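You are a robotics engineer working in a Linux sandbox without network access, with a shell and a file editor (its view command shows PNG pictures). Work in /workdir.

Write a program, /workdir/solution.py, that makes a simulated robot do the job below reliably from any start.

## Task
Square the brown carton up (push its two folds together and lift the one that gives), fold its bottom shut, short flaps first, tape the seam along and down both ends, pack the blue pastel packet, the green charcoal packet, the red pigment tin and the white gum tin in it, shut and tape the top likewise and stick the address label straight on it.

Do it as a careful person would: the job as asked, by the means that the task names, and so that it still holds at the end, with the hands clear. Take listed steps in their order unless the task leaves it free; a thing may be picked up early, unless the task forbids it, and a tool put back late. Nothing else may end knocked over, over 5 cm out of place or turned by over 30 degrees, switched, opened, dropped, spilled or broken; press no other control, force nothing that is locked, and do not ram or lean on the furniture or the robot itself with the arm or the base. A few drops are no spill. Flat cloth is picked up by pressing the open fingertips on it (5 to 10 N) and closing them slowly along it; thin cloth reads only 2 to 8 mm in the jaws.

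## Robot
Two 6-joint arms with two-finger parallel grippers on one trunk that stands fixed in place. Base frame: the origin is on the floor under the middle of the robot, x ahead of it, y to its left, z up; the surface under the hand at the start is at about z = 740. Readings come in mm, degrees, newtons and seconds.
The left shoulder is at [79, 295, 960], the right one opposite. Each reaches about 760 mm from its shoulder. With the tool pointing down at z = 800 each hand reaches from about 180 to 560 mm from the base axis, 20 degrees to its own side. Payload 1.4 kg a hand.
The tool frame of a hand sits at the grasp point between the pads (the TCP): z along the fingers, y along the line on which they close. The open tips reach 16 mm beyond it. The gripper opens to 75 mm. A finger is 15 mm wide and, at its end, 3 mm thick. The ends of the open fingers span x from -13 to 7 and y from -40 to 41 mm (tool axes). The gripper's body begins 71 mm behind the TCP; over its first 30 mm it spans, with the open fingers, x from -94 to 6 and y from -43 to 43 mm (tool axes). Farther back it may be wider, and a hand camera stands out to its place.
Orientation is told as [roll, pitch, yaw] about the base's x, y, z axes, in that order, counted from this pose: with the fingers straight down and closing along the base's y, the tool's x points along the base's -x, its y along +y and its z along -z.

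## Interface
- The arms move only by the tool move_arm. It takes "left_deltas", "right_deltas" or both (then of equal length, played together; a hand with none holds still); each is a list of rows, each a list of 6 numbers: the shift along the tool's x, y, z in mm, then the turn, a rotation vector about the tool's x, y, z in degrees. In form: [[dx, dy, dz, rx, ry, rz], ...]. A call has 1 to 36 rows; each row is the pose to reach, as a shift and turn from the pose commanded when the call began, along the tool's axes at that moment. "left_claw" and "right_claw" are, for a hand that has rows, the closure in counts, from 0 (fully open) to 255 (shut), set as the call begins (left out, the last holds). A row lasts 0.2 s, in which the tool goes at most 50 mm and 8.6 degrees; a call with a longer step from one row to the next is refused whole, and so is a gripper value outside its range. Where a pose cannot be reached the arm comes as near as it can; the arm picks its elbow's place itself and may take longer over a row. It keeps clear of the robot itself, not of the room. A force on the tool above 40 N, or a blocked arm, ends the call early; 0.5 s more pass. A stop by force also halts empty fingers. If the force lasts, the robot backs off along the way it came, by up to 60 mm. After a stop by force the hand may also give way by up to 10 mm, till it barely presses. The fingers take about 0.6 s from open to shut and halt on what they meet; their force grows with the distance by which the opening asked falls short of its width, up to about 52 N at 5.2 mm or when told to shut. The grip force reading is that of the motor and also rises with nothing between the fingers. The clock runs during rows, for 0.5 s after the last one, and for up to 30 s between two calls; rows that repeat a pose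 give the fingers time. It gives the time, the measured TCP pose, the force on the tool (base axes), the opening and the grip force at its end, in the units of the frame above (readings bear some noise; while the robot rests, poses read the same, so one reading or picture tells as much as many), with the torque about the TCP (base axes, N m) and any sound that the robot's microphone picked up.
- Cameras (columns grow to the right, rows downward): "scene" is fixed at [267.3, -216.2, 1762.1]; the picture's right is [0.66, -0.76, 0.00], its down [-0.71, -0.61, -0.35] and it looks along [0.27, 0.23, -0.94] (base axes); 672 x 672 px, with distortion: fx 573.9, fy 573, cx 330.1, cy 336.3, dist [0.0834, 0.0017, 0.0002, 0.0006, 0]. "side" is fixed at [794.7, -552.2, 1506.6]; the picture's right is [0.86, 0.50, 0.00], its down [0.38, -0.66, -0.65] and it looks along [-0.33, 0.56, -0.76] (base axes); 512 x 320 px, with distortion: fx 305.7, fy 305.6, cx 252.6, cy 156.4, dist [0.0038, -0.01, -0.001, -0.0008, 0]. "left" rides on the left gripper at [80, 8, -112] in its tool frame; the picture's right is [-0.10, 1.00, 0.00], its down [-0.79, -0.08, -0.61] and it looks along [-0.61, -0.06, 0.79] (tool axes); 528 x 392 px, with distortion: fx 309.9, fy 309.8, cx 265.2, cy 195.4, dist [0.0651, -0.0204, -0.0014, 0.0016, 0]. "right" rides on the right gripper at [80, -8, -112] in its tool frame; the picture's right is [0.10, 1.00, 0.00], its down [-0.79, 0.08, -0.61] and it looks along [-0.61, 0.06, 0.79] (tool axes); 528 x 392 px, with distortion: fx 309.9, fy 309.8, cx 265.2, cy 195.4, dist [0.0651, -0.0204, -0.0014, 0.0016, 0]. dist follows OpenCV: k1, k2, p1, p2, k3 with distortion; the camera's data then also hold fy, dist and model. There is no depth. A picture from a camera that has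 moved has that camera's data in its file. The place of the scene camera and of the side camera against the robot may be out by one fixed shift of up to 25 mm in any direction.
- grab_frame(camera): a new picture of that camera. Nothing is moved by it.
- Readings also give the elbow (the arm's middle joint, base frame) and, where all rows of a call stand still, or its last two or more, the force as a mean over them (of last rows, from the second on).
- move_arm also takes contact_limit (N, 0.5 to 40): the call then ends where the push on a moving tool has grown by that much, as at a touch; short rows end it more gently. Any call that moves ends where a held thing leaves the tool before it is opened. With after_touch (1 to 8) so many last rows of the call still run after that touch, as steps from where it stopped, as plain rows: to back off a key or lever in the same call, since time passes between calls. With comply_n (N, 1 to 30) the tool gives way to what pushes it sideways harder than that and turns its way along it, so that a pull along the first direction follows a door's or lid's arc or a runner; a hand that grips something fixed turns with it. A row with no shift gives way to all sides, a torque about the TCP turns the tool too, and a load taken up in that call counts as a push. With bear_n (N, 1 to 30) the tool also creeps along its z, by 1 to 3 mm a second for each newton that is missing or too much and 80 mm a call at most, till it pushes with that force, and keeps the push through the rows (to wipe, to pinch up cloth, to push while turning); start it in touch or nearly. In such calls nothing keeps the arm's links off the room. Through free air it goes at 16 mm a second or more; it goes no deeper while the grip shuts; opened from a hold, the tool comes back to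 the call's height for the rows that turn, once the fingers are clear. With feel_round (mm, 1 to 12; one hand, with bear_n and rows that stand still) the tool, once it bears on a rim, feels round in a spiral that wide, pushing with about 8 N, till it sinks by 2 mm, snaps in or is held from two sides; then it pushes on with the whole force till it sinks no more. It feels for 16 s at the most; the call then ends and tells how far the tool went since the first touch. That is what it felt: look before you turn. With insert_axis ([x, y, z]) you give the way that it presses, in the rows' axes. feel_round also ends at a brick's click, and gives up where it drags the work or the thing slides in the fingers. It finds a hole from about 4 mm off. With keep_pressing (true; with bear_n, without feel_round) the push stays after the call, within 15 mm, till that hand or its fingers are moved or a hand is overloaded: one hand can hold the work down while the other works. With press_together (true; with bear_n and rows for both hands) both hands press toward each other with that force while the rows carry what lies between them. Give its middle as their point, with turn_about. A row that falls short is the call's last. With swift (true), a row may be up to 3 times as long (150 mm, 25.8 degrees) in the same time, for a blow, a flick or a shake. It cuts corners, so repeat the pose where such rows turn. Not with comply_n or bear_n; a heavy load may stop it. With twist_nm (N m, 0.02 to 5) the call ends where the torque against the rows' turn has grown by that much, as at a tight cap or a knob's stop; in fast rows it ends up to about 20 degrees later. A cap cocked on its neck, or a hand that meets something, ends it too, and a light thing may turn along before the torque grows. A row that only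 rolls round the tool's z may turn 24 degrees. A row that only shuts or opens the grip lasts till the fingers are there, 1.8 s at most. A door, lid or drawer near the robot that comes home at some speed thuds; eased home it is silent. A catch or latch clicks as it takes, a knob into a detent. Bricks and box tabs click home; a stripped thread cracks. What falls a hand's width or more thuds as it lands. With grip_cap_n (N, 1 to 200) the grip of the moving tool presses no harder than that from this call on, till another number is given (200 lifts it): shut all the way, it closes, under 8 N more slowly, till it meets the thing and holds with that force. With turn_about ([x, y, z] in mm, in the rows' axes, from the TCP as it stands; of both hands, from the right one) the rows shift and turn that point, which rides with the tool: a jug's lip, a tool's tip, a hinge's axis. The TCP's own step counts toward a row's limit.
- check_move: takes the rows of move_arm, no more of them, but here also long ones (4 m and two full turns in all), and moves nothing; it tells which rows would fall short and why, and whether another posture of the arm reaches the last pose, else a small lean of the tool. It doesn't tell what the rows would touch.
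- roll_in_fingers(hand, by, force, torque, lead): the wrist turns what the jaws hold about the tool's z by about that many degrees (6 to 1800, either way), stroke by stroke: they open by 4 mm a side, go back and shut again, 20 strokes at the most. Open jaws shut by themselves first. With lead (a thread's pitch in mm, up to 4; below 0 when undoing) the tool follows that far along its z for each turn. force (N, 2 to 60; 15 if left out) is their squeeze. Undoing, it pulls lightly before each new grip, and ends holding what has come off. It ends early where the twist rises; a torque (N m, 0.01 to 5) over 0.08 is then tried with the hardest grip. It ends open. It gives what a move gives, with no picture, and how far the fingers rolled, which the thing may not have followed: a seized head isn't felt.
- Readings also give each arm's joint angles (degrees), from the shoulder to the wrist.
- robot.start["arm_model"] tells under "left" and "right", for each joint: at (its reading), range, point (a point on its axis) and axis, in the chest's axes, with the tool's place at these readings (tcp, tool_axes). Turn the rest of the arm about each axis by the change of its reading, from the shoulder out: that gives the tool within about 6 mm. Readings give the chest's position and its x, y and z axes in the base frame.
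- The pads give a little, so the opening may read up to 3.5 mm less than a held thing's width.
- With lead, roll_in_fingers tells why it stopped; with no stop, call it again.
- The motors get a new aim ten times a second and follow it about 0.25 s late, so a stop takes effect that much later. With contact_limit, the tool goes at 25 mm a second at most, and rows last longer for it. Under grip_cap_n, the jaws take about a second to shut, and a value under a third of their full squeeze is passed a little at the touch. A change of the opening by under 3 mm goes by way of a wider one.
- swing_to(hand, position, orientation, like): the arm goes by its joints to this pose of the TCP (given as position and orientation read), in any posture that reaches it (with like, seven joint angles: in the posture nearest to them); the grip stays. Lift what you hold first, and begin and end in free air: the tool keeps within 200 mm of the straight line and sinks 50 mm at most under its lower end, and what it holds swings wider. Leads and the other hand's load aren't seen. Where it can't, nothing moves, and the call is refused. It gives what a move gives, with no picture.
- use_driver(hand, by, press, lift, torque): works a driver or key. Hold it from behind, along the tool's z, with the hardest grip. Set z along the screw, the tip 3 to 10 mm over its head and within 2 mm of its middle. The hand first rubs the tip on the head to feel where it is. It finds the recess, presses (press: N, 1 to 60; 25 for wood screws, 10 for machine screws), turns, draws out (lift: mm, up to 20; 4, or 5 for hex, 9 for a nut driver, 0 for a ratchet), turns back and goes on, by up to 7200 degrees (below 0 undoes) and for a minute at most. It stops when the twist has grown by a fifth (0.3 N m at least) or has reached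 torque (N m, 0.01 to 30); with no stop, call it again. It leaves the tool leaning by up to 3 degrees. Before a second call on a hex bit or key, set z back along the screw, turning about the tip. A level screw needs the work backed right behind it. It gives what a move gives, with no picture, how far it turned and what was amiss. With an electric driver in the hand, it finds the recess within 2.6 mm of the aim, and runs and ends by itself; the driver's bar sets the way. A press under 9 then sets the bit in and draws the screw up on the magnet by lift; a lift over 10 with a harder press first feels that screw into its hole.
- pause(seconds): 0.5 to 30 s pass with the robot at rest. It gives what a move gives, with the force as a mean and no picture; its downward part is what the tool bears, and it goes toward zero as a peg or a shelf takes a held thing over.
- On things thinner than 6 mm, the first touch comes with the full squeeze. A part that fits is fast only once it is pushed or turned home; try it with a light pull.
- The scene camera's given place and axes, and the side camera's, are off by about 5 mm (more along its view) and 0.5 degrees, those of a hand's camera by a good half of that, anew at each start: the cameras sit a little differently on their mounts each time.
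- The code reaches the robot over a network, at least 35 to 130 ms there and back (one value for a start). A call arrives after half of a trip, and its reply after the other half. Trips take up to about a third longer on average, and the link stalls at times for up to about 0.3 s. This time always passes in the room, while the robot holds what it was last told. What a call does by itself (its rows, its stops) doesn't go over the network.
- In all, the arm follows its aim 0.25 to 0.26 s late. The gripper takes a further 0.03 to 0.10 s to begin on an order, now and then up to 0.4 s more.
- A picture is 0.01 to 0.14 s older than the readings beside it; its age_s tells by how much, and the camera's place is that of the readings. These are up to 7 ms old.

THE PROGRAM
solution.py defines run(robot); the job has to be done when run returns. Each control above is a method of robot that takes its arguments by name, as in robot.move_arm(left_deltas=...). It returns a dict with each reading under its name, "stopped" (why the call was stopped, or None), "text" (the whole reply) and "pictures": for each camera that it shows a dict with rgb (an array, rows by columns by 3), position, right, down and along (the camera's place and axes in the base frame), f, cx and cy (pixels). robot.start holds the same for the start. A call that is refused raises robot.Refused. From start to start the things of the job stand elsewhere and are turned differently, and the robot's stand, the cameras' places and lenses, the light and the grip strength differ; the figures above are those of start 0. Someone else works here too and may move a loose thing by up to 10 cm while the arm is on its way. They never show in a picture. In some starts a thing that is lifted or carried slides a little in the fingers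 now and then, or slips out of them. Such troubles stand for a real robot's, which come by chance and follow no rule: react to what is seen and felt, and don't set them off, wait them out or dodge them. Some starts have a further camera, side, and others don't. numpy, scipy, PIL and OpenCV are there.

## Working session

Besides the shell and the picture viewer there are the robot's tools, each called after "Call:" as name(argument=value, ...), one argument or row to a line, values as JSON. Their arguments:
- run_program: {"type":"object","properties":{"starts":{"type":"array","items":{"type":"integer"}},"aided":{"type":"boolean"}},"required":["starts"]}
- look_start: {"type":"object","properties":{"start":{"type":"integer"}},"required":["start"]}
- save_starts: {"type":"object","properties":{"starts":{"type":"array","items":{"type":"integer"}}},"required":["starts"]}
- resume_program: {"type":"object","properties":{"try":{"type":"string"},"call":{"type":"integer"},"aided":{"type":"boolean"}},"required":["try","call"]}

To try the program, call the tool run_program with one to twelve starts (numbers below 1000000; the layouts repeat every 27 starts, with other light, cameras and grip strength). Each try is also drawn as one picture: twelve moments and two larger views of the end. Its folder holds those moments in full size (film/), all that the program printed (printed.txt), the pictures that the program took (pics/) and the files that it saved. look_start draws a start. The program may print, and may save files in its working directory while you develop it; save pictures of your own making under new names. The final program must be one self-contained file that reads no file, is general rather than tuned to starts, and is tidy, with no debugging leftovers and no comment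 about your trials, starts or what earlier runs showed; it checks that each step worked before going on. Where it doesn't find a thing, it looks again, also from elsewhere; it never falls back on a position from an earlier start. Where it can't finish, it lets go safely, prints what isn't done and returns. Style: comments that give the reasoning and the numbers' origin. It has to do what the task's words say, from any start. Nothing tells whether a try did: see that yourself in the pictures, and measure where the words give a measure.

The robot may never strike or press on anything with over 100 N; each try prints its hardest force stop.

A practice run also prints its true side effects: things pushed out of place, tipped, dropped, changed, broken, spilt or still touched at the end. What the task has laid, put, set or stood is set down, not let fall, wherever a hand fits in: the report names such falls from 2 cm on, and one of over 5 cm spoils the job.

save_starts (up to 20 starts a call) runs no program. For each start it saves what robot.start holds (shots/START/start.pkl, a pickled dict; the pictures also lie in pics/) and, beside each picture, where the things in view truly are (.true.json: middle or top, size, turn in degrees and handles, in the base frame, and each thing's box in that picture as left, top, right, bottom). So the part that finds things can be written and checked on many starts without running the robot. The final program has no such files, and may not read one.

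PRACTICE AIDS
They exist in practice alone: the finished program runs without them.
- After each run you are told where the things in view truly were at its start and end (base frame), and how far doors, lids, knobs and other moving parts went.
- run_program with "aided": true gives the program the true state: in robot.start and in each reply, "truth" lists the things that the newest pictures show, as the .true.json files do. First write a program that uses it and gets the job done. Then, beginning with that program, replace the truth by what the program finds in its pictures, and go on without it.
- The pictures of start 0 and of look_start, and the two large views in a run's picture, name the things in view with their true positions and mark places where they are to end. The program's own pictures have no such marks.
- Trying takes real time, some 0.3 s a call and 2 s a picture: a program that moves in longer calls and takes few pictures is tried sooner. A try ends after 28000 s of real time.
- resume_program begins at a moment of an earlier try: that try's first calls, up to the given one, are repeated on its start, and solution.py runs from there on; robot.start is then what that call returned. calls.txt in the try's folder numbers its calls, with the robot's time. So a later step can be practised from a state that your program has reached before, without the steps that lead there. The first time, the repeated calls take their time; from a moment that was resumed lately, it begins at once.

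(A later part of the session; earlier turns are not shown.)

```bash
cd /workdir && wc -l src/* && cat src/00_head.py src/10_geometry.py src/20_arm.py
```

```text
    9 src/00_head.py
   96 src/10_geometry.py
  157 src/20_arm.py
   42 src/30_shapes.py
   68 src/35_things.py
  303 src/40_vision.py
   63 src/45_finding.py
  352 src/50_motion.py
   62 src/55_choosing.py
  163 src/60_scene.py
   57 src/65_places.py
  199 src/70_goods.py
  135 src/75_opening.py
  122 src/80_folding.py
 1828 total
"""Make up, pack, tape and label a carton with two soft arms and their hand cameras."""
import re
from collections import namedtuple

import cv2
import numpy as np
from scipy.linalg import block_diag
from scipy.spatial.distance import cdist
from scipy.spatial.transform import Rotation


# ---------------------------------------------------------------- geometry
# Lengths are in mm, angles in degrees, forces in N.  A pose is (place, axes), the axes as columns.

X, Y, Z = np.eye(3)
ORIGIN = np.zeros(3)
TABLE = 740.0


def vec(*values):
    return np.array(values, float)


def norm(v):
    return np.linalg.norm(v, axis=-1)


def unit(v):
    v = np.asarray(v, float)
    return v / norm(v)[..., None]


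def cs(angle):
    return np.cos(np.radians(angle)), np.sin(np.radians(angle))


def wrap(angle, period=360):
    return (angle + period / 2) % period - period / 2


def from_rotvec(v):
    return Rotation.from_rotvec(v, degrees=True).as_matrix()


def to_rotvec(R):
    return Rotation.from_matrix(R).as_rotvec(degrees=True)


def turn(axis, angle):
    return from_rotvec(np.multiply.outer(angle, unit(axis)))


def about(k, angle):
    """Turn about base axis number k; the angle may be an array."""
    c, s = cs(angle)
    R = np.zeros(np.shape(angle) + (3, 3))
    i, j = (k + 1) % 3, (k + 2) % 3
    R[..., k, k], R[..., i, i], R[..., j, j], R[..., j, i], R[..., i, j] = 1, c, c, s, -s
    return R


def rz(angle):
    return about(2, angle)


def apply(R, v):
    return (R @ np.asarray(v, float)[..., None])[..., 0]


def transposed(R):
    return np.swapaxes(R, -1, -2)


def heading(v):
    return np.degrees(np.arctan2(v[1], v[0]))


def axes_from(z, x):
    """Axes with z as given and x as near to the given one as may be."""
    z = unit(z)
    y = unit(np.cross(z, x))
    return np.stack([np.cross(y, z), y, z], -1)


def pose_step(a, b):
    """Shift and rotation vector from pose a to pose b, in a's axes."""
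    back = transposed(a[1])
    return np.concatenate([apply(back, b[0] - a[0]), to_rotvec(back @ b[1])], -1)


def stepped(pose, step):
    return pose[0] + apply(pose[1], step[..., :3]), pose[1] @ from_rotvec(step[..., 3:])


def poses_between(a, b, n):
    return stepped(a, np.outer(np.linspace(0, 1, n), pose_step(a, b)))


def chained(a, b):
    return a[0] + apply(a[1], b[0]), a[1] @ b[1]


def inverse(pose):
    back = transposed(pose[1])
    return -apply(back, pose[0]), back


# ---------------------------------------------------------------- the arms

HANDS = ("left", "right")
SIDE = {"left": -1, "right": 1}
# The six joints that move (the third reading is a dummy), their ranges, and the link lengths
# from robot.start["arm_model"].  The ranges of the first two are cut to keep the elbow off the trunk.
JOINTS = [0, 1, 3, 4, 5, 6]
RANGE = np.array([[-75, 110], [-38, 118], [2, 175], [-88, 88], [2, 178], [-118, 118]], float)
UPPER_ARM, FOREARM, FOREARM_CRANK, WRIST = 264.0, 252.25, 13.76, 74.0
FLANGE = vec(44, 0, 166.3)
DOWN = np.diag([-1.0, 1.0, -1.0])

Chain = namedtuple("Chain", "place axes points hinges")


def shoulder(hand):
    return vec(60, -300 * SIDE[hand], 960)


def nominal_chain(hand, q):
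    """Tool pose, joint places and joint axes as the robot reckons them, for any array of postures."""
    s = SIDE[hand]
    q1, q2, q3, q4, q5, q6 = np.moveaxis(q, -1, 0)
    swing = rz(s * q1)
    out, across, up = np.moveaxis(swing, -1, 0)

    def link(length, angle):
        c, sn = cs(np.asarray(angle)[..., None])
        return length * (sn * out + c * up)

    p1 = shoulder(hand) + 0 * out
    p2 = p1 + 20 * out
    p3 = p2 + link(UPPER_ARM, q2)
    p4 = p3 + link(FOREARM, q2 + q3 - FOREARM_CRANK)
    p5 = p4 + link(WRIST, q2 + q3 + q4)
    wrist = swing @ about(1, q2 + q3 + q4)
    R = wrist @ about(0, s * (q5 - 90)) @ rz(s * q6)
    return Chain(p5 + R @ FLANGE, R, np.stack([p1, p2, p3, p4, p5, p5], -2),
                 np.stack([s * up, across, across, across, s * wrist[..., 0], s * R[..., 2]], -2))


def nominal_joints(hand, place, R):
    """Joint angles for a tool pose, and by how many mm the arm could stretch further."""
    s = SIDE[hand]
    w = place - R @ FLANGE - shoulder(hand)
    swing = np.degrees(np.arctan2(w[..., 1], w[..., 0]))
    Q = rz(-swing) @ R
    pitch = wrap(np.degrees(np.arctan2(Q[..., 0, 2], Q[..., 2, 2])) - 120) + 120
    r = np.hypot(w[..., 0], w[..., 1]) - 20 - WRIST * cs(pitch)[1]
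    z = w[..., 2] - WRIST * cs(pitch)[0]
    span = np.hypot(r, z)
    bend = np.arccos(np.clip((span ** 2 - UPPER_ARM ** 2 - FOREARM ** 2) / (2 * UPPER_ARM * FOREARM), -1, 1))
    q2 = np.degrees(np.arctan2(r, z) - np.arctan2(FOREARM * np.sin(bend), UPPER_ARM + FOREARM * np.cos(bend)))
    q3 = np.degrees(bend) + FOREARM_CRANK
    q5 = 90 + s * np.degrees(np.arcsin(np.clip(-Q[..., 1, 2], -1, 1)))
    q6 = s * np.degrees(np.arctan2(Q[..., 1, 0], Q[..., 1, 1]))
    return np.stack([s * swing, q2, q3, pitch - q2 - q3, q5, q6], -1), UPPER_ARM + FOREARM - span


def torques(chain, point, force):
    """Joint torques in N m from a force at a point."""
    return (np.cross(chain.hinges, point[..., None, :] - chain.points) * np.asarray(force)[..., None, :]).sum(-1) / 1000


def gravity_torques(chain, load):
    """Torques from the arm's own weight (rough link weights in N) and from a load (weight, place in the tool)."""
    P = chain.points
    total = torques(chain, chain.place + chain.axes @ vec(-35, 0, -100), -7 * Z)
    total += torques(chain, chain.place + chain.axes @ load[1], -load[0] * Z)
    for k, weight in ((4, 4.6), (3, 8.5), (2, 12.0)):
        total += torques(chain, (P[..., k - 1, :] + P[..., k, :]) / 2, -weight * Z) * (np.arange(6) < k)
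    return total


NO_LOAD, NOTHING = (0.0, ORIGIN), np.zeros((0, 4))
# Where the hand cameras are said to sit, in the tool's axes.
MOUNT = {"left": (vec(80, 7.8, -111.5), from_rotvec(vec(-28.47, -31.35, 91.73))),
         "right": (vec(80, -7.8, -111.5), from_rotvec(vec(-30.55, -27.72, 81.14)))}
# The true hand lies off the read one.  The errors that explain this, to about 1 mm and 0.2 degrees:
# six joint offsets, shift and tilt of the arm's foot, shift and tilt of the camera, and the
# bending of joints 2 to 5 in degrees per N m.  Their usual values and spreads:
ERRORS = vec(0, 0, 0, 0, 0, 0, 0, 0, -3, 0, -0.8, 0, 0, 0, 0, 0, 0, 0, 0.06, 0.1, 0.2, 0.5)
ERROR_SPREAD = vec(1, 1, 1.2, 2.7, 2.7, 2.7, 11, 4, 4, 0.4, 0.5, 0.2, 1.8, 1.8, 1.8, 0.35, 0.35, 0.35,
                   0.05, 0.12, 0.3, 0.4)


def hand_balls(opening):
    """Balls (x, y, z, radius in the tool's axes) that cover the gripper and its camera, fingertips first."""
    # For each distance from the tip: the radius, and the places along the finger's breadth.
    rows = ((4, 3, (-3, 4)), (14, 4, (-15, -6, 3)), (28, 5, (-29, -13, 2)), (43, 8, (-42, -21, -1)),
            (59, 11, (-68, -36, -4)))
    fingers = [(x, s * (opening / 2 + r - 1), 16 - t, r) for t, r, xs in rows for x in xs for s in (-1, 1)]
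    plate = [(x, y, -81, 20) for x in (-74, -44, -14) for y in (-23, 23)]
    corners = [(x, y, z, 7) for x in (-87, -1) for y in (-36, 36) for z in (-67, -94)]
    motor = [(-44, 0, z, 33) for z in (-125, -165)]
    camera = [(15, 0, -122, 12), (45, 0, -122, 12), (82, 0, -120, 25)]
    return vec(*fingers, *plate, *corners, *motor, *camera)


TIP_BALLS = 10
TIP = vec(0, 0, 16)


class Arm:
    """One arm: its true geometry as far as it is known, and what it holds."""

    def __init__(self, hand):
        self.hand = hand
        self.errors = ERRORS.copy()
        self.opening = 75.0
        self.point = TIP            # the point in the tool's axes that goals refer to
        self.load = NO_LOAD
        self.held = NOTHING         # balls that cover what it holds

    def bending(self, q, errors, load):
        torque = gravity_torques(nominal_chain(self.hand, q), load)
        give = np.concatenate([0 * errors[..., :1], errors[..., 18:], 0 * errors[..., :1]], -1)
        # The last joints also have a little play, taken up on the side to which gravity pulls.
        return errors[..., :6] + give * torque + vec(0, 0, 0, 0.05, 0.1, 0.2) * np.tanh(torque / 0.05)

    def chain(self, q, errors=None, load=None):
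        """The true arm at the read joint angles q."""
        errors = self.errors if errors is None else errors
        c = nominal_chain(self.hand, q + self.bending(q, errors, load or self.load))
        tilt, foot = from_rotvec(errors[..., 9:12]), shoulder(self.hand)
        shift = foot + errors[..., 6:9] - tilt @ foot
        return Chain(apply(tilt, c.place) + shift, tilt @ c.axes,
                     c.points @ transposed(tilt) + shift[..., None, :], c.hinges @ transposed(tilt))

    def pose(self, q):
        c = self.chain(q)
        return c.place + c.axes @ self.point, c.axes

    def camera(self, q, errors=None, load=None):
        errors = self.errors if errors is None else errors
        return stepped(chained(self.chain(q, errors, load), MOUNT[self.hand]), errors[..., 12:18])

    def joints(self, place, R):
        """Read joint angles that truly give the pose, and their margin to the arm's limits in degrees."""
        back, foot = from_rotvec(self.errors[9:12]).T, shoulder(self.hand)
        place = (place - R @ self.point - foot - self.errors[6:9]) @ back.T + foot
        q, stretch = nominal_joints(self.hand, place, back @ R + 0 * place[..., None])
        q = q - self.bending(q - self.errors[:6], self.errors, self.load)
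        return q, np.minimum(np.minimum(q - RANGE[:, 0], RANGE[:, 1] - q).min(-1), stretch / 2)

    def balls(self, q, opening=None):
        """Centres and radii of balls that cover the hand, what it holds and the arm."""
        c = self.chain(q)
        own = np.vstack([hand_balls(self.opening if opening is None else opening), self.held])
        P = c.points
        # The root of the upper arm is left out: it sits on the bench and can reach nothing else.
        links = [P[..., k, :] + t * (P[..., k + 1, :] - P[..., k, :])
                 for k, ts in ((1, (0.6, 0.8, 1)), (2, np.arange(1, 7) / 6), (3, (1,))) for t in ts]
        centres = np.concatenate([c.place[..., None, :] + own[:, :3] @ transposed(c.axes), np.stack(links, -2)], -2)
        return centres, np.r_[own[:, 3], np.full(len(links), 42.0)]
```

```bash
cd /workdir && cat src/30_shapes.py src/35_things.py
```

```text
# ---------------------------------------------------------------- shapes

class Prism:
    """A convex outline (anticlockwise) drawn out along z."""

    def __init__(self, outline, z0, z1):
        a = np.array(outline, float)
        n = len(a)
        side = unit(np.roll(a, -1, 0) - a)
        self.corners = np.vstack([np.c_[a, np.full(n, z0)], np.c_[a, np.full(n, z1)]])
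        self.normals = np.vstack([np.c_[side[:, 1], -side[:, 0], np.zeros(n)], -Z, Z])
        self.offsets = (self.normals @ self.corners.T).max(1)
        i = np.arange(n)
        j = (i + 1) % n
        # Each edge: its two corners and its two faces.
        self.edges = np.vstack([np.c_[i, j, i, np.full(n, n)], np.c_[i + n, j + n, i, np.full(n, n + 1)],
                                np.c_[j, j + n, i, j]])
        low, high = self.corners.min(0), self.corners.max(0)
        self.middle, self.half = (low + high) / 2, (high - low) / 2
        self.thin = self.half.min() < 3

    def hides(self, eye, points):
        """Which of the points (own axes) lie behind this body or in it, seen from the eye."""
        gap = self.offsets - 0.3 - self.normals @ eye
        rate = (points - eye) @ self.normals.T
        t = gap / np.where(np.abs(rate) < 1e-9, 1e-9, rate)
        return np.where(rate < 0, t, 0).max(1) < np.where(rate >= 0, t, 1).min(1).clip(max=1)


def block(x0, x1, y0, y1, z0, z1):
    return Prism([(x0, y0), (x1, y0), (x1, y1), (x0, y1)], z0, z1)


def drum(x, y, radius, z0, z1):
    c, s = cs(np.arange(0, 360, 15))
    return Prism(np.c_[x + radius * c, y + radius * s], z0, z1)


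# A part without a colour is only kept clear of, not looked for.
Part = namedtuple("Part", "shape pose colour")


# The carton's own axes: x along the long walls, y from the front wall to the back wall, z from the
# bottom to the top.  The sizes are inner ones, as the walls hinge at their inner faces.
LENGTH, WIDTH, HEIGHT, BOARD, FLAP = 240.0, 170.0, 101.0, 3.5, 86.0
FLAT_CORNER = 2.0


def carton_side(length, hinge, slit):
    half = length / 2
    return (block(-half, half, -BOARD / 2, BOARD / 2, -hinge, hinge), hinge,
            block(slit - half, half - slit, -BOARD / 2, BOARD / 2, 0, FLAP))


# Front, right, back, left.  The short flaps hinge one board lower, so that the long ones lie on them.
SIDES = [carton_side(LENGTH, HEIGHT / 2, 4), carton_side(WIDTH, HEIGHT / 2 - BOARD, 3)] * 2
CORNER, BOTTOM, TOP = 0, slice(1, 5), slice(5, 9)


def carton_parts(pose, shape):
    """shape: the angle between the front and left walls, then the folds of the bottom and the top flaps."""
    corner = shape[CORNER]
    end = WIDTH / 2 * vec(*cs(corner), 0)
    walls = ((-end, 0), (LENGTH / 2 * X, corner), (end, 180), (-LENGTH / 2 * X, 180 + corner))
    parts = []
    for (middle, angle), (wall, hinge, flap), bottom, top in zip(walls, SIDES, shape[BOTTOM], shape[TOP]):
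        R = rz(angle)
        frame = chained(pose, (middle - BOARD / 2 * R[:, 1], R))
        parts += [Part(wall, frame, "brown"),
                  Part(flap, chained(frame, (-hinge * Z, about(0, bottom + 180))), "brown"),
                  Part(flap, chained(frame, (hinge * Z, about(0, -top))), "brown")]
    return parts


def lying_carton_parts(pose, shape):
    """The carton on its front wall.  The pose is that wall's middle on the table, x toward the right fold."""
    upright = chained(pose, (BOARD * Z, about(0, 90)))
    return carton_parts(chained(upright, (WIDTH / 2 * vec(*cs(shape[CORNER]), 0), np.eye(3))), shape)


def rigid(*pieces):
    """The build function of a thing made of fixed (shape, colour) pieces."""
    return lambda pose, shape: [Part(piece, pose, colour) for piece, colour in pieces]


# The goods, each from the middle of its foot; x runs along a packet.
GOODS = {"blue packet": rigid((block(-50, 50, -27, 27, 0, 24), "blue")),
         "green packet": rigid((block(-55, 55, -17, 17, 0, 22), "green")),
         "red tin": rigid((drum(0, 0, 24, 0, 42), None), (drum(0, 0, 24, 35, 42), "red"),
                          (drum(0, 0, 19, 41.8, 42.2), "white")),
         "white tin": rigid((drum(0, 0, 21, 0, 36), "pale"), (drum(0, 0, 21, 35.6, 36), "white"))}
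# The tape gun, from the middle of its roller: x from the handle to the nose, z up as it lies on its side.
gun_parts = rigid((block(-295, -168, 23, 44, -14.5, 14.5), "red"), (drum(-107, 60.5, 54, -24, 24), "orange"),
                  (drum(-107, 60.5, 37, 24, 24.4), "red"), (drum(-107, 60.5, 37, -24.4, -24), "red"),
                  (drum(0, 0, 11, 25, 25.4), "black"), (drum(0, 0, 11, -25.4, -25), "black"),
                  (block(-60, 12, -12, 30, -26, 26), None), (block(-185, -160, 40, 80, -29, -20), None))
GUN_HEIGHT = 29
# The label from its middle, and the feeder from the middle of its foot; y runs from the label's free end.
LABEL = block(-38, 38, -57, 57, -0.3, 0.3)
label_parts = rigid((LABEL, "white"))
feeder_parts = rigid((block(-58, 58, -50, 58, 0, 74), "black"), (block(-38, 38, -83, 31, 74.7, 75.3), "white"))
LABEL_ON_FEEDER = (vec(0, -26, 75), np.eye(3))
# The instruction card is found by a strip along its lower edge, from which it leans back by 30 degrees.
card_foot_parts = rigid((block(-210, 210, 0, 50, 0, 2), "white"))


def card_parts(pose, shape):
    return [Part(block(-215, 215, -3, 30, 0, 305), chained(pose, (ORIGIN, about(0, -30))), None)]
```

```bash
cd /workdir && cat src/50_motion.py src/55_choosing.py src/60_scene.py
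```

```text
# ---------------------------------------------------------------- moving

class GiveUp(Exception):
    """A step could not be done."""


def fixed(shape):
    return Part(shape, (ORIGIN, np.eye(3)), None)


class Room:
    """What the arms must keep clear of, as boxes."""

    # The robot's own bench, which carries the arms, and the space between them that it guards.
    ROBOT = [fixed(block(-200, 170, -390, 390, 0, 919)), fixed(block(-200, 110, -120, 120, 0, 1050))]

    def __init__(self, parts):
        parts = [*self.ROBOT, *parts]
        self.axes = np.hstack([part.pose[1] for part in parts]).astype(np.float32)
        self.middles = np.hstack([part.pose[0] @ part.pose[1] + part.shape.middle for part in parts]).astype(np.float32)
        self.halves = np.hstack([part.shape.half for part in parts]).astype(np.float32)

    def gaps(self, centres, radii):
        """Distance of each ball from the nearest box or the table."""
        over = np.abs(centres.astype(np.float32) @ self.axes - self.middles) - self.halves
        x, y, z = (np.maximum(over[..., k::3], 0) for k in range(3))
        return np.minimum(np.sqrt((x * x + y * y + z * z).min(-1)), centres[..., 2] - TABLE) - radii


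def ball_gap(a, b):
    """Least distance between two sets of balls."""
    squares = (a[0] ** 2).sum(-1)[..., :, None] + (b[0] ** 2).sum(-1)[..., None, :] - 2 * a[0] @ transposed(b[0])
    return (np.sqrt(np.maximum(squares, 0)) - a[1][:, None] - b[1]).min((-1, -2))


def other(hand):
    return HANDS[hand == "left"]


# About how many mm the hand's farthest point goes for a degree of each joint.
SWEEP = vec(8, 8, 7, 4.5, 3.5, 2)
# The joints' stiffness in N m per degree, their friction in degrees (a fixed part and a part per N m),
# and how far they sink for each N m of gravity; all from comparing commands with readings.
STIFFNESS = np.radians(vec(80, 80, 80, 10, 10, 10))
FRICTION, FRICTION_RISE = vec(0.33, 0.16, 0.56, 0.8, 0.85, 0.85), vec(0.13, 0.18, 0.13, 1, 1, 1)
SINKING = vec(0, 0.035, 0.05, 0.1, 0.65, 0.3)
# A row may go 50 mm and 8.6 degrees.
ROW_SHIFT, ROW_TURN, MOST_ROWS = 46, 8.1, 36

Goal = namedtuple("Goal", "place axes force", defaults=(None, ORIGIN))


def between(a, b, n):
    return a + np.outer(np.arange(1, n + 1) / n, b - a)


def find_way(start, end, gap, margin):
    """Postures from start to end, joined by straight lines on which gap(postures) stays over the margin.

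    Near an end that is itself closer than that, no more is asked than to draw away.
    """
    ends = np.array([start, end])
    at_ends = gap(ends) - 1.5

    def distance(a, b):
        return norm((a - b) * SWEEP)

    def free_part(a, b):
        way = between(a, b, int(distance(a, b) / 18) + 1)
        need = np.minimum(margin, (at_ends + 0.12 * distance(way[:, None], ends)).min(1))
        return way[:np.r_[gap(way) < need, True].argmax()], len(way)

    def free(a, b):
        way, n = free_part(a, b)
        return len(way) == n

    if free(start, end):
        return [end]
    rng = np.random.default_rng(0)
    trees = [[start], [end]]
    parents = [[-1], [-1]]

    def grow(k, target):
        i = int(np.argmin(distance(np.array(trees[k]), target)))
        way, n = free_part(trees[k][i], target)
        for q in way[::-4][::-1]:
            trees[k].append(q)
            parents[k].append(i)
            i = len(trees[k]) - 1
        return i, len(way) == n

    def branch(k, i):
        return [] if i < 0 else branch(k, parents[k][i]) + [trees[k][i]]

    for count in range(600):
        k = count % 2
        target = trees[k][rng.integers(len(trees[k]))] + rng.normal(0, 18, 6) - vec(0, 8, 0, 0, 0, 0)
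        i = grow(k, target.clip(RANGE[:, 0] + 2, RANGE[:, 1] - 2))[0]
        j, met = grow(1 - k, trees[k][i])
        if met:
            way = (branch(k, i) + branch(1 - k, j)[-2::-1])[::1 - 2 * k]
            break
    else:
        return None
    for sweep in range(3):
        if sweep:
            way = [start, *np.vstack([between(a, b, 5) for a, b in zip(way, way[1:])])]
        short, i = [way[0]], 0
        while i < len(way) - 1:
            i = next((j for j in range(len(way) - 1, i + 1, -1) if free(way[i], way[j])), i + 1)
            short.append(way[i])
        way = short
    return way[1:]


class Drive:
    """What one arm has been told, and the allowance for its soft, sticking joints."""

    def __init__(self, arm, q):
        self.arm = arm
        self.aim = q                    # the joint readings that are wanted
        self.sent = q                   # the joint angles that are commanded
        self.force = ORIGIN             # the wanted push on the work
        self.sense = np.zeros(6)        # the way in which each joint moved last
        self.trim = np.zeros(6)
        # Learnt for each joint: the error of FRICTION as a share of it, and a fixed offset.
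        self.learnt = np.zeros((6, 2))
        self.doubt = np.tile(np.diag([0.2, 0.3]) ** 2, (6, 1, 1))

    def allowances(self, q, force):
        """The lead that holds posture and force, and the further lead that overcomes friction."""
        c = nominal_chain(self.arm.hand, q)
        bare, loaded = gravity_torques(c, NO_LOAD), gravity_torques(c, self.arm.load)
        push = torques(c, c.place + c.axes @ self.arm.point, force)
        lead = (push + bare - loaded) / STIFFNESS - SINKING * bare + self.learnt[:, 1] + self.trim
        return lead, (FRICTION + FRICTION_RISE * np.abs(loaded - push)) * (1 + self.learnt[:, 0])

    def commands(self, qs, forces):
        lead, friction = self.allowances(qs, forces)
        senses = []
        for step in np.diff(np.vstack([self.aim, qs]), axis=0):
            self.sense = np.where(np.abs(step) > 0.02, np.sign(step), self.sense)
            senses.append(self.sense)
        self.aim, self.force = qs[-1], forces[-1]
        return (qs + lead + friction * senses).clip(RANGE[:, 0] + 0.3, RANGE[:, 1] - 0.3)

    def learn(self, q, moved):
        """One Kalman step for each joint that has come to rest after a clear move through free air."""
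        row = np.c_[self.sense * self.allowances(q, ORIGIN)[1], np.ones(6)] * moved[:, None]
        self.doubt = self.doubt + np.diag([0.02, 0.04]) ** 2
        gain = apply(self.doubt, row)
        gain /= ((gain * row).sum(1) + 0.25 ** 2)[:, None]
        self.learnt += gain * (self.aim - q).clip(-3, 3)[:, None]
        self.doubt = self.doubt - gain[:, :, None] * (row[:, None, :] @ self.doubt)

    def felt(self, q):
        """The push on the work, from how far the joints lag behind their commands."""
        c = nominal_chain(self.arm.hand, q)
        lead, friction = self.allowances(q, ORIGIN)
        J = np.cross(c.hinges, c.place + c.axes @ self.arm.point - c.points) / 1000 / STIFFNESS[:, None]
        return np.linalg.lstsq(J / friction[:, None], (self.sent - q - lead) / friction, rcond=None)[0]


class Body:
    """The two arms, moved by goals for their true tool poses."""

    def __init__(self, robot):
        self.robot, self.reply = robot, robot.start
        self.arms = {hand: Arm(hand) for hand in HANDS}
        self.drives = {hand: Drive(self.arms[hand], self.q(hand)) for hand in HANDS}
        self.heard = []

    def q(self, hand):
        return np.array(self.reply[hand + "_joint angles"], float)[JOINTS]

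    def pose(self, hand):
        return self.arms[hand].pose(self.q(hand))

    def aim(self, hand):
        return Goal(*self.arms[hand].pose(self.drives[hand].aim), self.drives[hand].force)

    def felt(self, hand):
        return self.drives[hand].felt(self.q(hand))

    def opening(self, hand):
        return self.reply[hand + "_opening"]

    def note(self, reply):
        self.reply = reply
        self.heard += re.findall(r"rip|snap|thud", str(reply.get("heard", "")))

    def wait(self, seconds):
        self.note(self.robot.pause(seconds=seconds))

    def send(self, commands, openings=None, **options):
        """Play rows of commanded joint angles.  False if the robot ended the move early."""
        ways = {hand: np.vstack([self.drives[hand].sent, qs]) for hand, qs in commands.items()}
        splits = 1
        for hand, way in ways.items():
            c = nominal_chain(hand, way)
            steps = pose_step((c.place[:-1], c.axes[:-1]), (c.place[1:], c.axes[1:]))
            splits = np.maximum(splits, np.ceil(np.maximum(norm(steps[:, :3]) / ROW_SHIFT, norm(steps[:, 3:]) / ROW_TURN)))
        ways = {hand: np.vstack([between(a, b, int(n)) for a, b, n in zip(way, way[1:], splits)])
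                for hand, way in ways.items()}
        for hand, opening in (openings or {}).items():
            self.arms[hand].opening = max(opening, 0)
            options[hand + "_claw"] = int(round(255 * (1 - np.clip(opening, 0, 75) / 75)))
        for first in range(0, int(splits.sum()), MOST_ROWS):
            for hand, way in ways.items():
                rows, drive = way[first:first + MOST_ROWS], self.drives[hand]
                options[hand + "_deltas"] = pose_step(nominal_chain(hand, drive.sent), nominal_chain(hand, rows)).tolist()
                drive.sent = rows[-1]
            self.note(self.robot.move_arm(**options))
            fell_short = any("out of reach" in key for key in self.reply)
            if self.reply["stopped"] or fell_short:
                # From here on the robot counts from where the hands are.
                for hand in ways:
                    drive = self.drives[hand]
                    drive.aim = drive.sent = self.q(hand)
                    drive.force, drive.trim = ORIGIN, np.zeros(6)
                    drive.doubt = drive.doubt + fell_short * np.diag([0, 1.0])
                return False
        return True

    def play(self, ways, openings=None, **options):
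        """Follow, for each hand, rows of (wanted joint readings, wanted push); the shorter way waits at its end."""
        n = max(len(qs) for qs, _ in ways.values())
        padded = {hand: [np.pad(rows, ((0, n - len(rows)), (0, 0)), "edge") for rows in way] for hand, way in ways.items()}
        return self.send({hand: self.drives[hand].commands(*way) for hand, way in padded.items()}, openings, **options)

    def move(self, goals, openings=None, step=25, rows=1, rest=0, **options):
        """Straight lines through each hand's goals, all hands keeping in step.

        A line takes at least so many rows, none longer than step; rest adds rows that stand still.
        """
        goals = {hand: [way] if isinstance(way, Goal) else list(way) for hand, way in goals.items()}
        last = {hand: self.aim(hand) for hand in goals}
        lines = {hand: [] for hand in goals}
        for stage in zip(*goals.values()):
            stage = {hand: goal._replace(axes=last[hand].axes) if goal.axes is None else goal
                     for hand, goal in zip(goals, stage)}
            steps = {hand: pose_step(last[hand], goal) for hand, goal in stage.items()}
            n = int(np.ceil(max(rows, *(max(norm(s[:3]) / step, norm(s[3:]) / 7) for s in steps.values()))))
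            for hand, goal in stage.items():
                lines[hand].append((*stepped(last[hand], between(np.zeros(6), steps[hand], n)),
                                    between(last[hand].force, goal.force, n)))
            last = stage
        ways = {}
        for hand, line in lines.items():
            places, axes, forces = (np.concatenate(column + (column[-1][-1:],) * rest) for column in zip(*line))
            qs, margins = self.arms[hand].joints(places, axes)
            if margins.min() < -8:
                raise GiveUp(f"the {hand} hand cannot reach {places[margins.argmin()].round()}")
            ways[hand] = qs.clip(RANGE[:, 0], RANGE[:, 1]), forces
        if not self.play(ways, openings, **options) and self.reply["stopped"]:
            raise GiveUp("a move was stopped: " + self.reply["stopped"])

    def grip(self, hand, opening, rows=3, **options):
        return self.send({hand: [self.drives[hand].sent] * rows}, {hand: opening}, **options)

    def settle(self, *hands, within=1.5):
        """Take out what is left between aim and reading, in free air."""
        for _ in range(3):
            commands = {}
            for hand in hands:
                drive = self.drives[hand]
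                miss = drive.aim - self.q(hand)
                if norm(self.aim(hand).place - self.pose(hand)[0]) > within or np.abs(miss).max() > 1:
                    far = np.abs(miss) * SWEEP > 0.8
                    drive.trim = drive.trim + far * miss * np.where(np.sign(miss) == drive.sense, 0.9, 0.3)
                    drive.sense = np.where(far, np.sign(miss), drive.sense)
                    commands[hand] = drive.commands(np.tile(drive.aim, (2, 1)), np.tile(drive.force, (2, 1)))
            if not commands:
                return
            self.send(commands)

    def gap_function(self, hand, room, beside):
        """How near postures of one arm come to the room and to the other arm at the posture beside."""
        others = self.arms[other(hand)].balls(beside)

        def gap(qs):
            balls = self.arms[hand].balls(qs)
            return np.minimum(room.gaps(*balls).min(-1), ball_gap(balls, others) - 8)
        return gap

    def paced(self, hand, way):
        """Rows along a chain of postures, slower at its corners so that they are not cut."""
        rows = []
        for a, b in zip([self.drives[hand].aim, *way], way):
            fine = nominal_chain(hand, np.vstack([a, between(a, b, 8)]))
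            steps = pose_step((fine.place[:-1], fine.axes[:-1]), (fine.place[1:], fine.axes[1:]))
            n = int(8 * max(norm(steps[:, :3]).max() / 43, norm(steps[:, 3:]).max() / 7.6)) + 1
            rows.append(a + np.outer(np.r_[np.arange(0.5, n), n] / n, b - a))
        return np.vstack(rows)

    def travel(self, targets, room, openings=None, margin=20):
        """Take the hands through free air to postures or goals, together where that is safe."""
        targets = {hand: self.arms[hand].joints(*target[:2])[0] if isinstance(target, Goal) else target
                   for hand, target in targets.items()}
        targets = {hand: q.clip(RANGE[:, 0] + 0.5, RANGE[:, 1] - 0.5) for hand, q in targets.items()
                   if hand in (openings or {}) or np.abs(q - self.drives[hand].aim).max() > 0.1}
        if not targets:
            return
        for hand, opening in (openings or {}).items():
            self.arms[hand].opening = max(opening, self.arms[hand].opening)
        for order in (list(targets), list(targets)[::-1])[:len(targets)]:
            now, ways = {hand: self.drives[hand].aim for hand in HANDS}, {}
            for hand in order:
                gap = self.gap_function(hand, room, now[other(hand)])
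                way = gap(targets[hand]) > -4 and find_way(now[hand], targets[hand], gap, margin)
                if not way:
                    break
                ways[hand], now[hand] = self.paced(hand, way), targets[hand]
            else:
                break
        else:
            raise GiveUp("no free way for the " + " and ".join(targets) + " hand")
        if len(ways) == 2:
            # The second hand sets off as early as it can without meeting the first.
            first, second = order
            for delay in (*range(0, len(ways[first]), 3), len(ways[first])):
                late = np.vstack([np.tile(self.drives[second].aim, (delay, 1)), ways[second]])
                n = max(len(late), len(ways[first]))
                both = [self.arms[hand].balls(np.pad(qs, ((0, n - len(qs)), (0, 0)), "edge"))
                        for hand, qs in ((first, ways[first]), (second, late))]
                gaps = ball_gap(*both)
                if gaps.min() > min(40, gaps[0] - 3, gaps[-1] - 3):
                    break
            ways[second] = late
        for hand in ways:
            self.drives[hand].trim = np.zeros(6)
        if self.play({hand: (qs, np.zeros((len(qs), 3))) for hand, qs in ways.items()}, openings):
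            for hand, qs in ways.items():
                self.drives[hand].learn(self.q(hand), np.abs(qs[-1] - qs[max(0, len(qs) - 6)]) > 1.5)
        elif self.reply["stopped"] or margin > 25:
            raise GiveUp("a move through free air was stopped")
        else:
            self.travel(targets, room, openings, margin + 20)

    def carry_low(self, hand, goal, room):
        """Take what the hand holds to above the goal, no higher than needed, so that a slip would do no harm."""
        here, gap = self.aim(hand), self.gap_function(hand, room, self.drives[other(hand)].aim)
        for rise in (16, 35, 60, 100):
            level = max(goal.place[2] + rise, here.place[2])
            start, end = (Goal(vec(*pose.place[:2], level), pose.axes) for pose in (here, goal))
            q, margin = self.arms[hand].joints(*poses_between(start, end, 30))
            if margin.min() > 0 and gap(q).min() > min(8, gap(q[[0, -1]]).min() - 1):
                return self.move({hand: [start, end]}, step=25)
        self.move({hand: Goal(here.place + 40 * Z)})
        self.travel({hand: Goal(goal.place + 55 * Z, goal.axes)}, room)


# ---------------------------------------------------------------- choosing postures

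# Tool orientations to choose from: all those whose fingers do not point upward.
ORIENTATIONS = Rotation.random(24000, random_state=0).as_matrix()
ORIENTATIONS = ORIENTATIONS[ORIENTATIONS[:, 2, 2] < 0.1]


def grid(*values):
    return [a.ravel() for a in np.meshgrid(*values, indexing="ij")]


def ease(arm, places, axes, room, opening=0, touching=False):
    """How well the arm takes poses: 0 at best, down to -2 near its limits or the room, and -inf beyond them."""
    q, margin = arm.joints(places, axes)
    able = margin > 1
    centres, radii = arm.balls(q[able], opening)
    # The hand is placed by its tip, so more clearance is wanted the farther a part is from that.
    wanted = np.minimum(1 + 0.06 * norm(centres - arm.pose(q[able])[0][:, None]), 12)
    spare = (room.gaps(centres, radii) / wanted)[:, touching * TIP_BALLS:].min(-1) - 1
    score = np.full(margin.shape, -np.inf)
    score[able] = np.where(spare > 0, np.minimum(margin[able] / 10, 1) + np.minimum(spare, 1) - 2, -np.inf)
    return score


def best_of(scores, what):
    if not np.isfinite(scores).any():
        raise GiveUp(f"no posture was found to {what}")
    return np.unravel_index(np.argmax(scores), np.shape(scores))


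def steer(arm, places, rooms, liking=0, choices=ORIENTATIONS):
    """Orientations, as steady as may be, in which the shut fingertips alone touch each of the places in turn."""
    layers = []
    for place, room, like in zip(places, rooms, np.broadcast_to(liking, (len(places), len(choices)))):
        score = ease(arm, place, choices, room, touching=True) + like
        best_of(score, f"bring the {arm.hand} fingertips to {place.round()}")
        kept = np.argsort(-score)[:min(900, np.isfinite(score).sum())]
        # A turn of 10 degrees between two places, of the tool or of the wrist's joints, weighs as much as 0.3 of ease.
        marks = np.c_[2 * choices[kept].reshape(-1, 9), arm.joints(place, choices[kept])[0][:, 3:] / 45]
        total, source = score[kept], None
        if layers:
            before = layers[-1]
            steps = before[2][:, None] - cdist(before[1], marks, "sqeuclidean")
            total, source = total + steps.max(0), steps.argmax(0)
        layers.append((kept, marks, total, source))
    k, way = np.argmax(layers[-1][2]), []
    for kept, _, _, source in layers[::-1]:
        way.insert(0, choices[kept[k]])
        k = None if source is None else source[k]
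    return way


def pointing(direction, per=60):
    """A liking for orientations whose fingers point that way, which falls by 1 at so many degrees off."""
    return -(np.degrees(np.arccos((ORIENTATIONS[:, :, 2] @ unit(direction)).clip(-1, 1))) / per) ** 2


def fence(place, away):
    """A wall through the place that keeps a hand from going the given (level) way, where the other hand works."""
    return Part(block(0, 600, -600, 600, -500, 600), (place, rz(heading(away))), None)


# ---------------------------------------------------------------- looking

# Joint angles at which an arm waits out of the way, over its own end of the table.
ASIDE = vec(-50, -12, 95, 55, 90, 0)


def patch(x, y, depth, breadth):
    """A grid of points on the table."""
    return vec(*[(x + i * depth / 2, y + j * breadth / 2, TABLE + 20) for i in (-1, 0, 1) for j in (-1, -0.3, 0.3, 1)])


# Until the things are found, the hands keep out of all the space that they might fill.
UNKNOWN_ROOM = Room([fixed(block(150, 1200, -900, 900, 0, 810)), fixed(block(500, 1200, -300, 500, 0, 830)),
                     fixed(block(640, 1200, -900, 900, 0, 1020))])
CARTON_AREA, GUN_AREA = patch(430, -200, 330, 520), patch(450, -530, 380, 200)
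NEAR_GOODS_AREA, FAR_GOODS_AREA = patch(400, 170, 320, 520), patch(620, 100, 300, 460)


def resting(build, height=0, shape=()):
    return Thing(build, ((TABLE + height) * Z, np.eye(3)), shape)


# What is searched for: a sample of the thing, and the headings that it may have.
SOUGHT = {"carton": (resting(lying_carton_parts, 0, [FLAT_CORNER] + [0] * 8), np.arange(-150, -29, 4)),
          "gun": (resting(gun_parts, GUN_HEIGHT), np.arange(-60, 90, 5)),
          "label": (resting(label_parts, 75), np.arange(-175, 0, 6)),
          **{name: (resting(build), np.arange(0, 180, 10) if "packet" in name else [0]) for name, build in GOODS.items()}}


def sliding(thing, shift, turn):
    """The spread of a thing that can only slide and turn on the table."""
    return np.r_[shift, shift, 0, 0, 0, turn, np.zeros(len(thing.shape))]


class Scene:
    """The robot and all that it knows of the table."""

    def __init__(self, robot):
        self.body = Body(robot)
        self.eyes = Eyes(self.body.arms)
        self.things = {}
        self.edges = None           # x of the table's front edge, y of its left edge
        self.rng = np.random.default_rng(0)
        self.first_views = {hand: self.view_of(hand, robot.start) for hand in HANDS}

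    def parts(self, *without):
        return [part for name, thing in self.things.items() if name not in without for part in thing.parts()]

    def room(self, *without):
        return Room(self.parts(*without))

    def view_of(self, hand, reply):
        body = self.body
        return View(reply["pictures"][hand], body.arms[hand], body.q(hand), body.opening(hand),
                    [body.arms[other(hand)].balls(body.q(other(hand)))])

    def picture(self, hand):
        return self.view_of(hand, self.body.robot.grab_frame(camera=hand))

    def vantage(self, hand, points, room, distances=(230, 420), unlike=()):
        """A free posture, not far off, from which the camera sees the points, and differently from earlier views."""
        body, lens, n = self.body, self.first_views[hand], len(ORIENTATIONS)
        arm, axes = body.arms[hand], ORIENTATIONS @ MOUNT[hand][1]
        # The lower half of the picture is mostly filled by the fingers.
        sight = apply(axes, unit(self.rng.uniform((-0.3, -0.4, 1), (0.3, -0.05, 1), (n, 3))))
        eye = points.mean(0) - sight * self.rng.uniform(*distances, (n, 1))
        q, margin = arm.joints(eye + apply(ORIENTATIONS, arm.point - MOUNT[hand][0]), ORIENTATIONS)
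        q, eye, axes, sight = (a[(margin > 4) & (sight[:, 2] < -0.45)] for a in (q, eye, axes, sight))
        seen = lens.shows(*lens.project((ORIGIN, np.eye(3)), (points - eye[:, None]) @ axes))
        merit = -0.5 * sight[:, 2] - np.abs(q - body.drives[hand].aim).max(1) / 250
        if unlike:
            merit += np.min([norm(sight - unit(points.mean(0) - self.eyes.camera(view)[0])).clip(max=0.7)
                             + (norm((q - view.q)[:, :5]) / 60 + 2 * (view.hand != hand)).clip(max=1.3)
                             for view in unlike], 0)
        free = body.gap_function(hand, room, body.drives[other(hand)].aim)
        others = body.arms[other(hand)].balls(body.q(other(hand)))
        best = np.argsort(-merit - 3 * seen.mean(1))[:500]
        best = best[free(q[best]) > 30][:120]
        if not len(best):
            raise GiveUp(f"the {hand} hand finds no place to look from")
        rays = points[:, None] + np.linspace(0.12, 0.9, 14)[:, None] * (eye[best, None, None] - points[:, None])
        clear = (room.gaps(rays, 0).min(-1) > 6) & (ball_gap((rays, np.zeros(14)), others) > 10)
        return q[best[np.argmax(merit[best] + 3 * (seen[best] & clear).mean(1))]]

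    def look(self, hand, points, room=None, **wishes):
        room = room or self.room()
        for tries_left in (2, 1, 0):
            try:
                self.body.travel({hand: self.vantage(hand, points, room, **wishes)}, room)
                return self.picture(hand)
            except GiveUp:
                if not tries_left:
                    raise

    def step_aside(self, *hands):
        self.body.travel({hand: ASIDE for hand in hands}, self.room())

    def search(self, name, views, learn=False, spread=(7, 5)):
        """Search the whole table for a thing, and note where it is.  False if the views do not show it."""
        sample, yaws = SOUGHT[name]
        spread = sliding(sample, spread[0], spread[1] * (len(yaws) > 1))
        for guess, score in candidates(self.eyes, views, sample, yaws, self.edges, self.parts(name)):
            found = self.eyes.fit(guess, views, spread, learn) if score > 0.3 else guess
            if found.share > 0.48:
                self.things[name] = found
                return True
        return False

    def hunt(self, name, views, areas, room=None, **wishes):
        """Search the views for a thing, then further ones of the (hand, area)s till it shows."""
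        for hand, area in [*areas, (None, None)]:
            if self.search(name, views, **wishes):
                return
            if hand:
                self.body.travel({other(hand): ASIDE}, room or self.room())
                views.append(self.look(hand, area, room, distances=(280, 480), unlike=views))
        raise GiveUp(f"the {name} was not found")

    def confirm(self, name, *hands):
        """Take a thing's place anew from where the hands are.  False if it had to be found elsewhere."""
        old, views = self.things[name], [self.picture(hand) for hand in hands]
        found = self.eyes.fit(old, views, sliding(old, 5, 4 * (len(SOUGHT[name][1]) > 1)))
        if found.share > 0.5 and norm(found.place - old.place) < 14:
            self.things[name] = found
            return True
        corners = np.vstack([corners_of(part) for part in old.parts()])
        around = patch(*corners.mean(0)[:2], *(np.ptp(corners, axis=0)[:2] + 160))
        views.append(self.look(hands[-1], around, unlike=views))
        self.hunt(name, views, [(hands[0], around), ("left", NEAR_GOODS_AREA), ("left", FAR_GOODS_AREA),
                                ("right", CARTON_AREA), ("right", GUN_AREA)])
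        return False


def survey(scene):
    """Find everything, from postures that differ enough to tell the arms' errors as well."""
    views = list(scene.first_views.values())
    for hand, areas in (("right", [CARTON_AREA] * 3 + [FAR_GOODS_AREA, CARTON_AREA, CARTON_AREA, GUN_AREA, GUN_AREA]),
                        ("left", [NEAR_GOODS_AREA, FAR_GOODS_AREA] * 2 + [CARTON_AREA] * 4)):
        scene.body.travel({other(hand): ASIDE}, UNKNOWN_ROOM)
        for area in areas:
            views.append(scene.look(hand, area, UNKNOWN_ROOM, distances=(330, 520), unlike=views))
    interpret(scene, views)


def interpret(scene, views):
    eyes, things = scene.eyes, scene.things
    # The flat carton is large enough to be found while the cameras' poses are still some degrees off.
    scene.edges = table_edges(eyes, views)[0] + 15, 600
    scene.hunt("carton", views, [("left", CARTON_AREA), ("right", CARTON_AREA)], UNKNOWN_ROOM, learn=True, spread=(20, 5))
    scene.edges = table_edges(eyes, views)
    scene.hunt("gun", views, [("right", GUN_AREA)] * 2, UNKNOWN_ROOM, learn=True)
    # Sunlight on the table can look as white as the card, so only the back right is searched for it.
    back_right = scene.edges[0] + 330, 80
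    foot, _ = next(candidates(eyes, views, resting(card_foot_parts), np.arange(-111, -68, 3), back_right, scene.parts()))
    things["card"] = Thing(card_parts, foot.pose)
    elsewhere = [("left", FAR_GOODS_AREA), ("left", NEAR_GOODS_AREA), ("right", FAR_GOODS_AREA), ("right", CARTON_AREA)]
    scene.hunt("label", views, elsewhere, UNKNOWN_ROOM, learn=True)
    things["feeder"] = Thing(feeder_parts, chained(things["label"].pose, inverse(LABEL_ON_FEEDER)))
    for name in GOODS:
        scene.hunt(name, views, elsewhere, UNKNOWN_ROOM)
    things["carton"] = eyes.fit(things["carton"], views, sliding(things["carton"], 5, 2))
```

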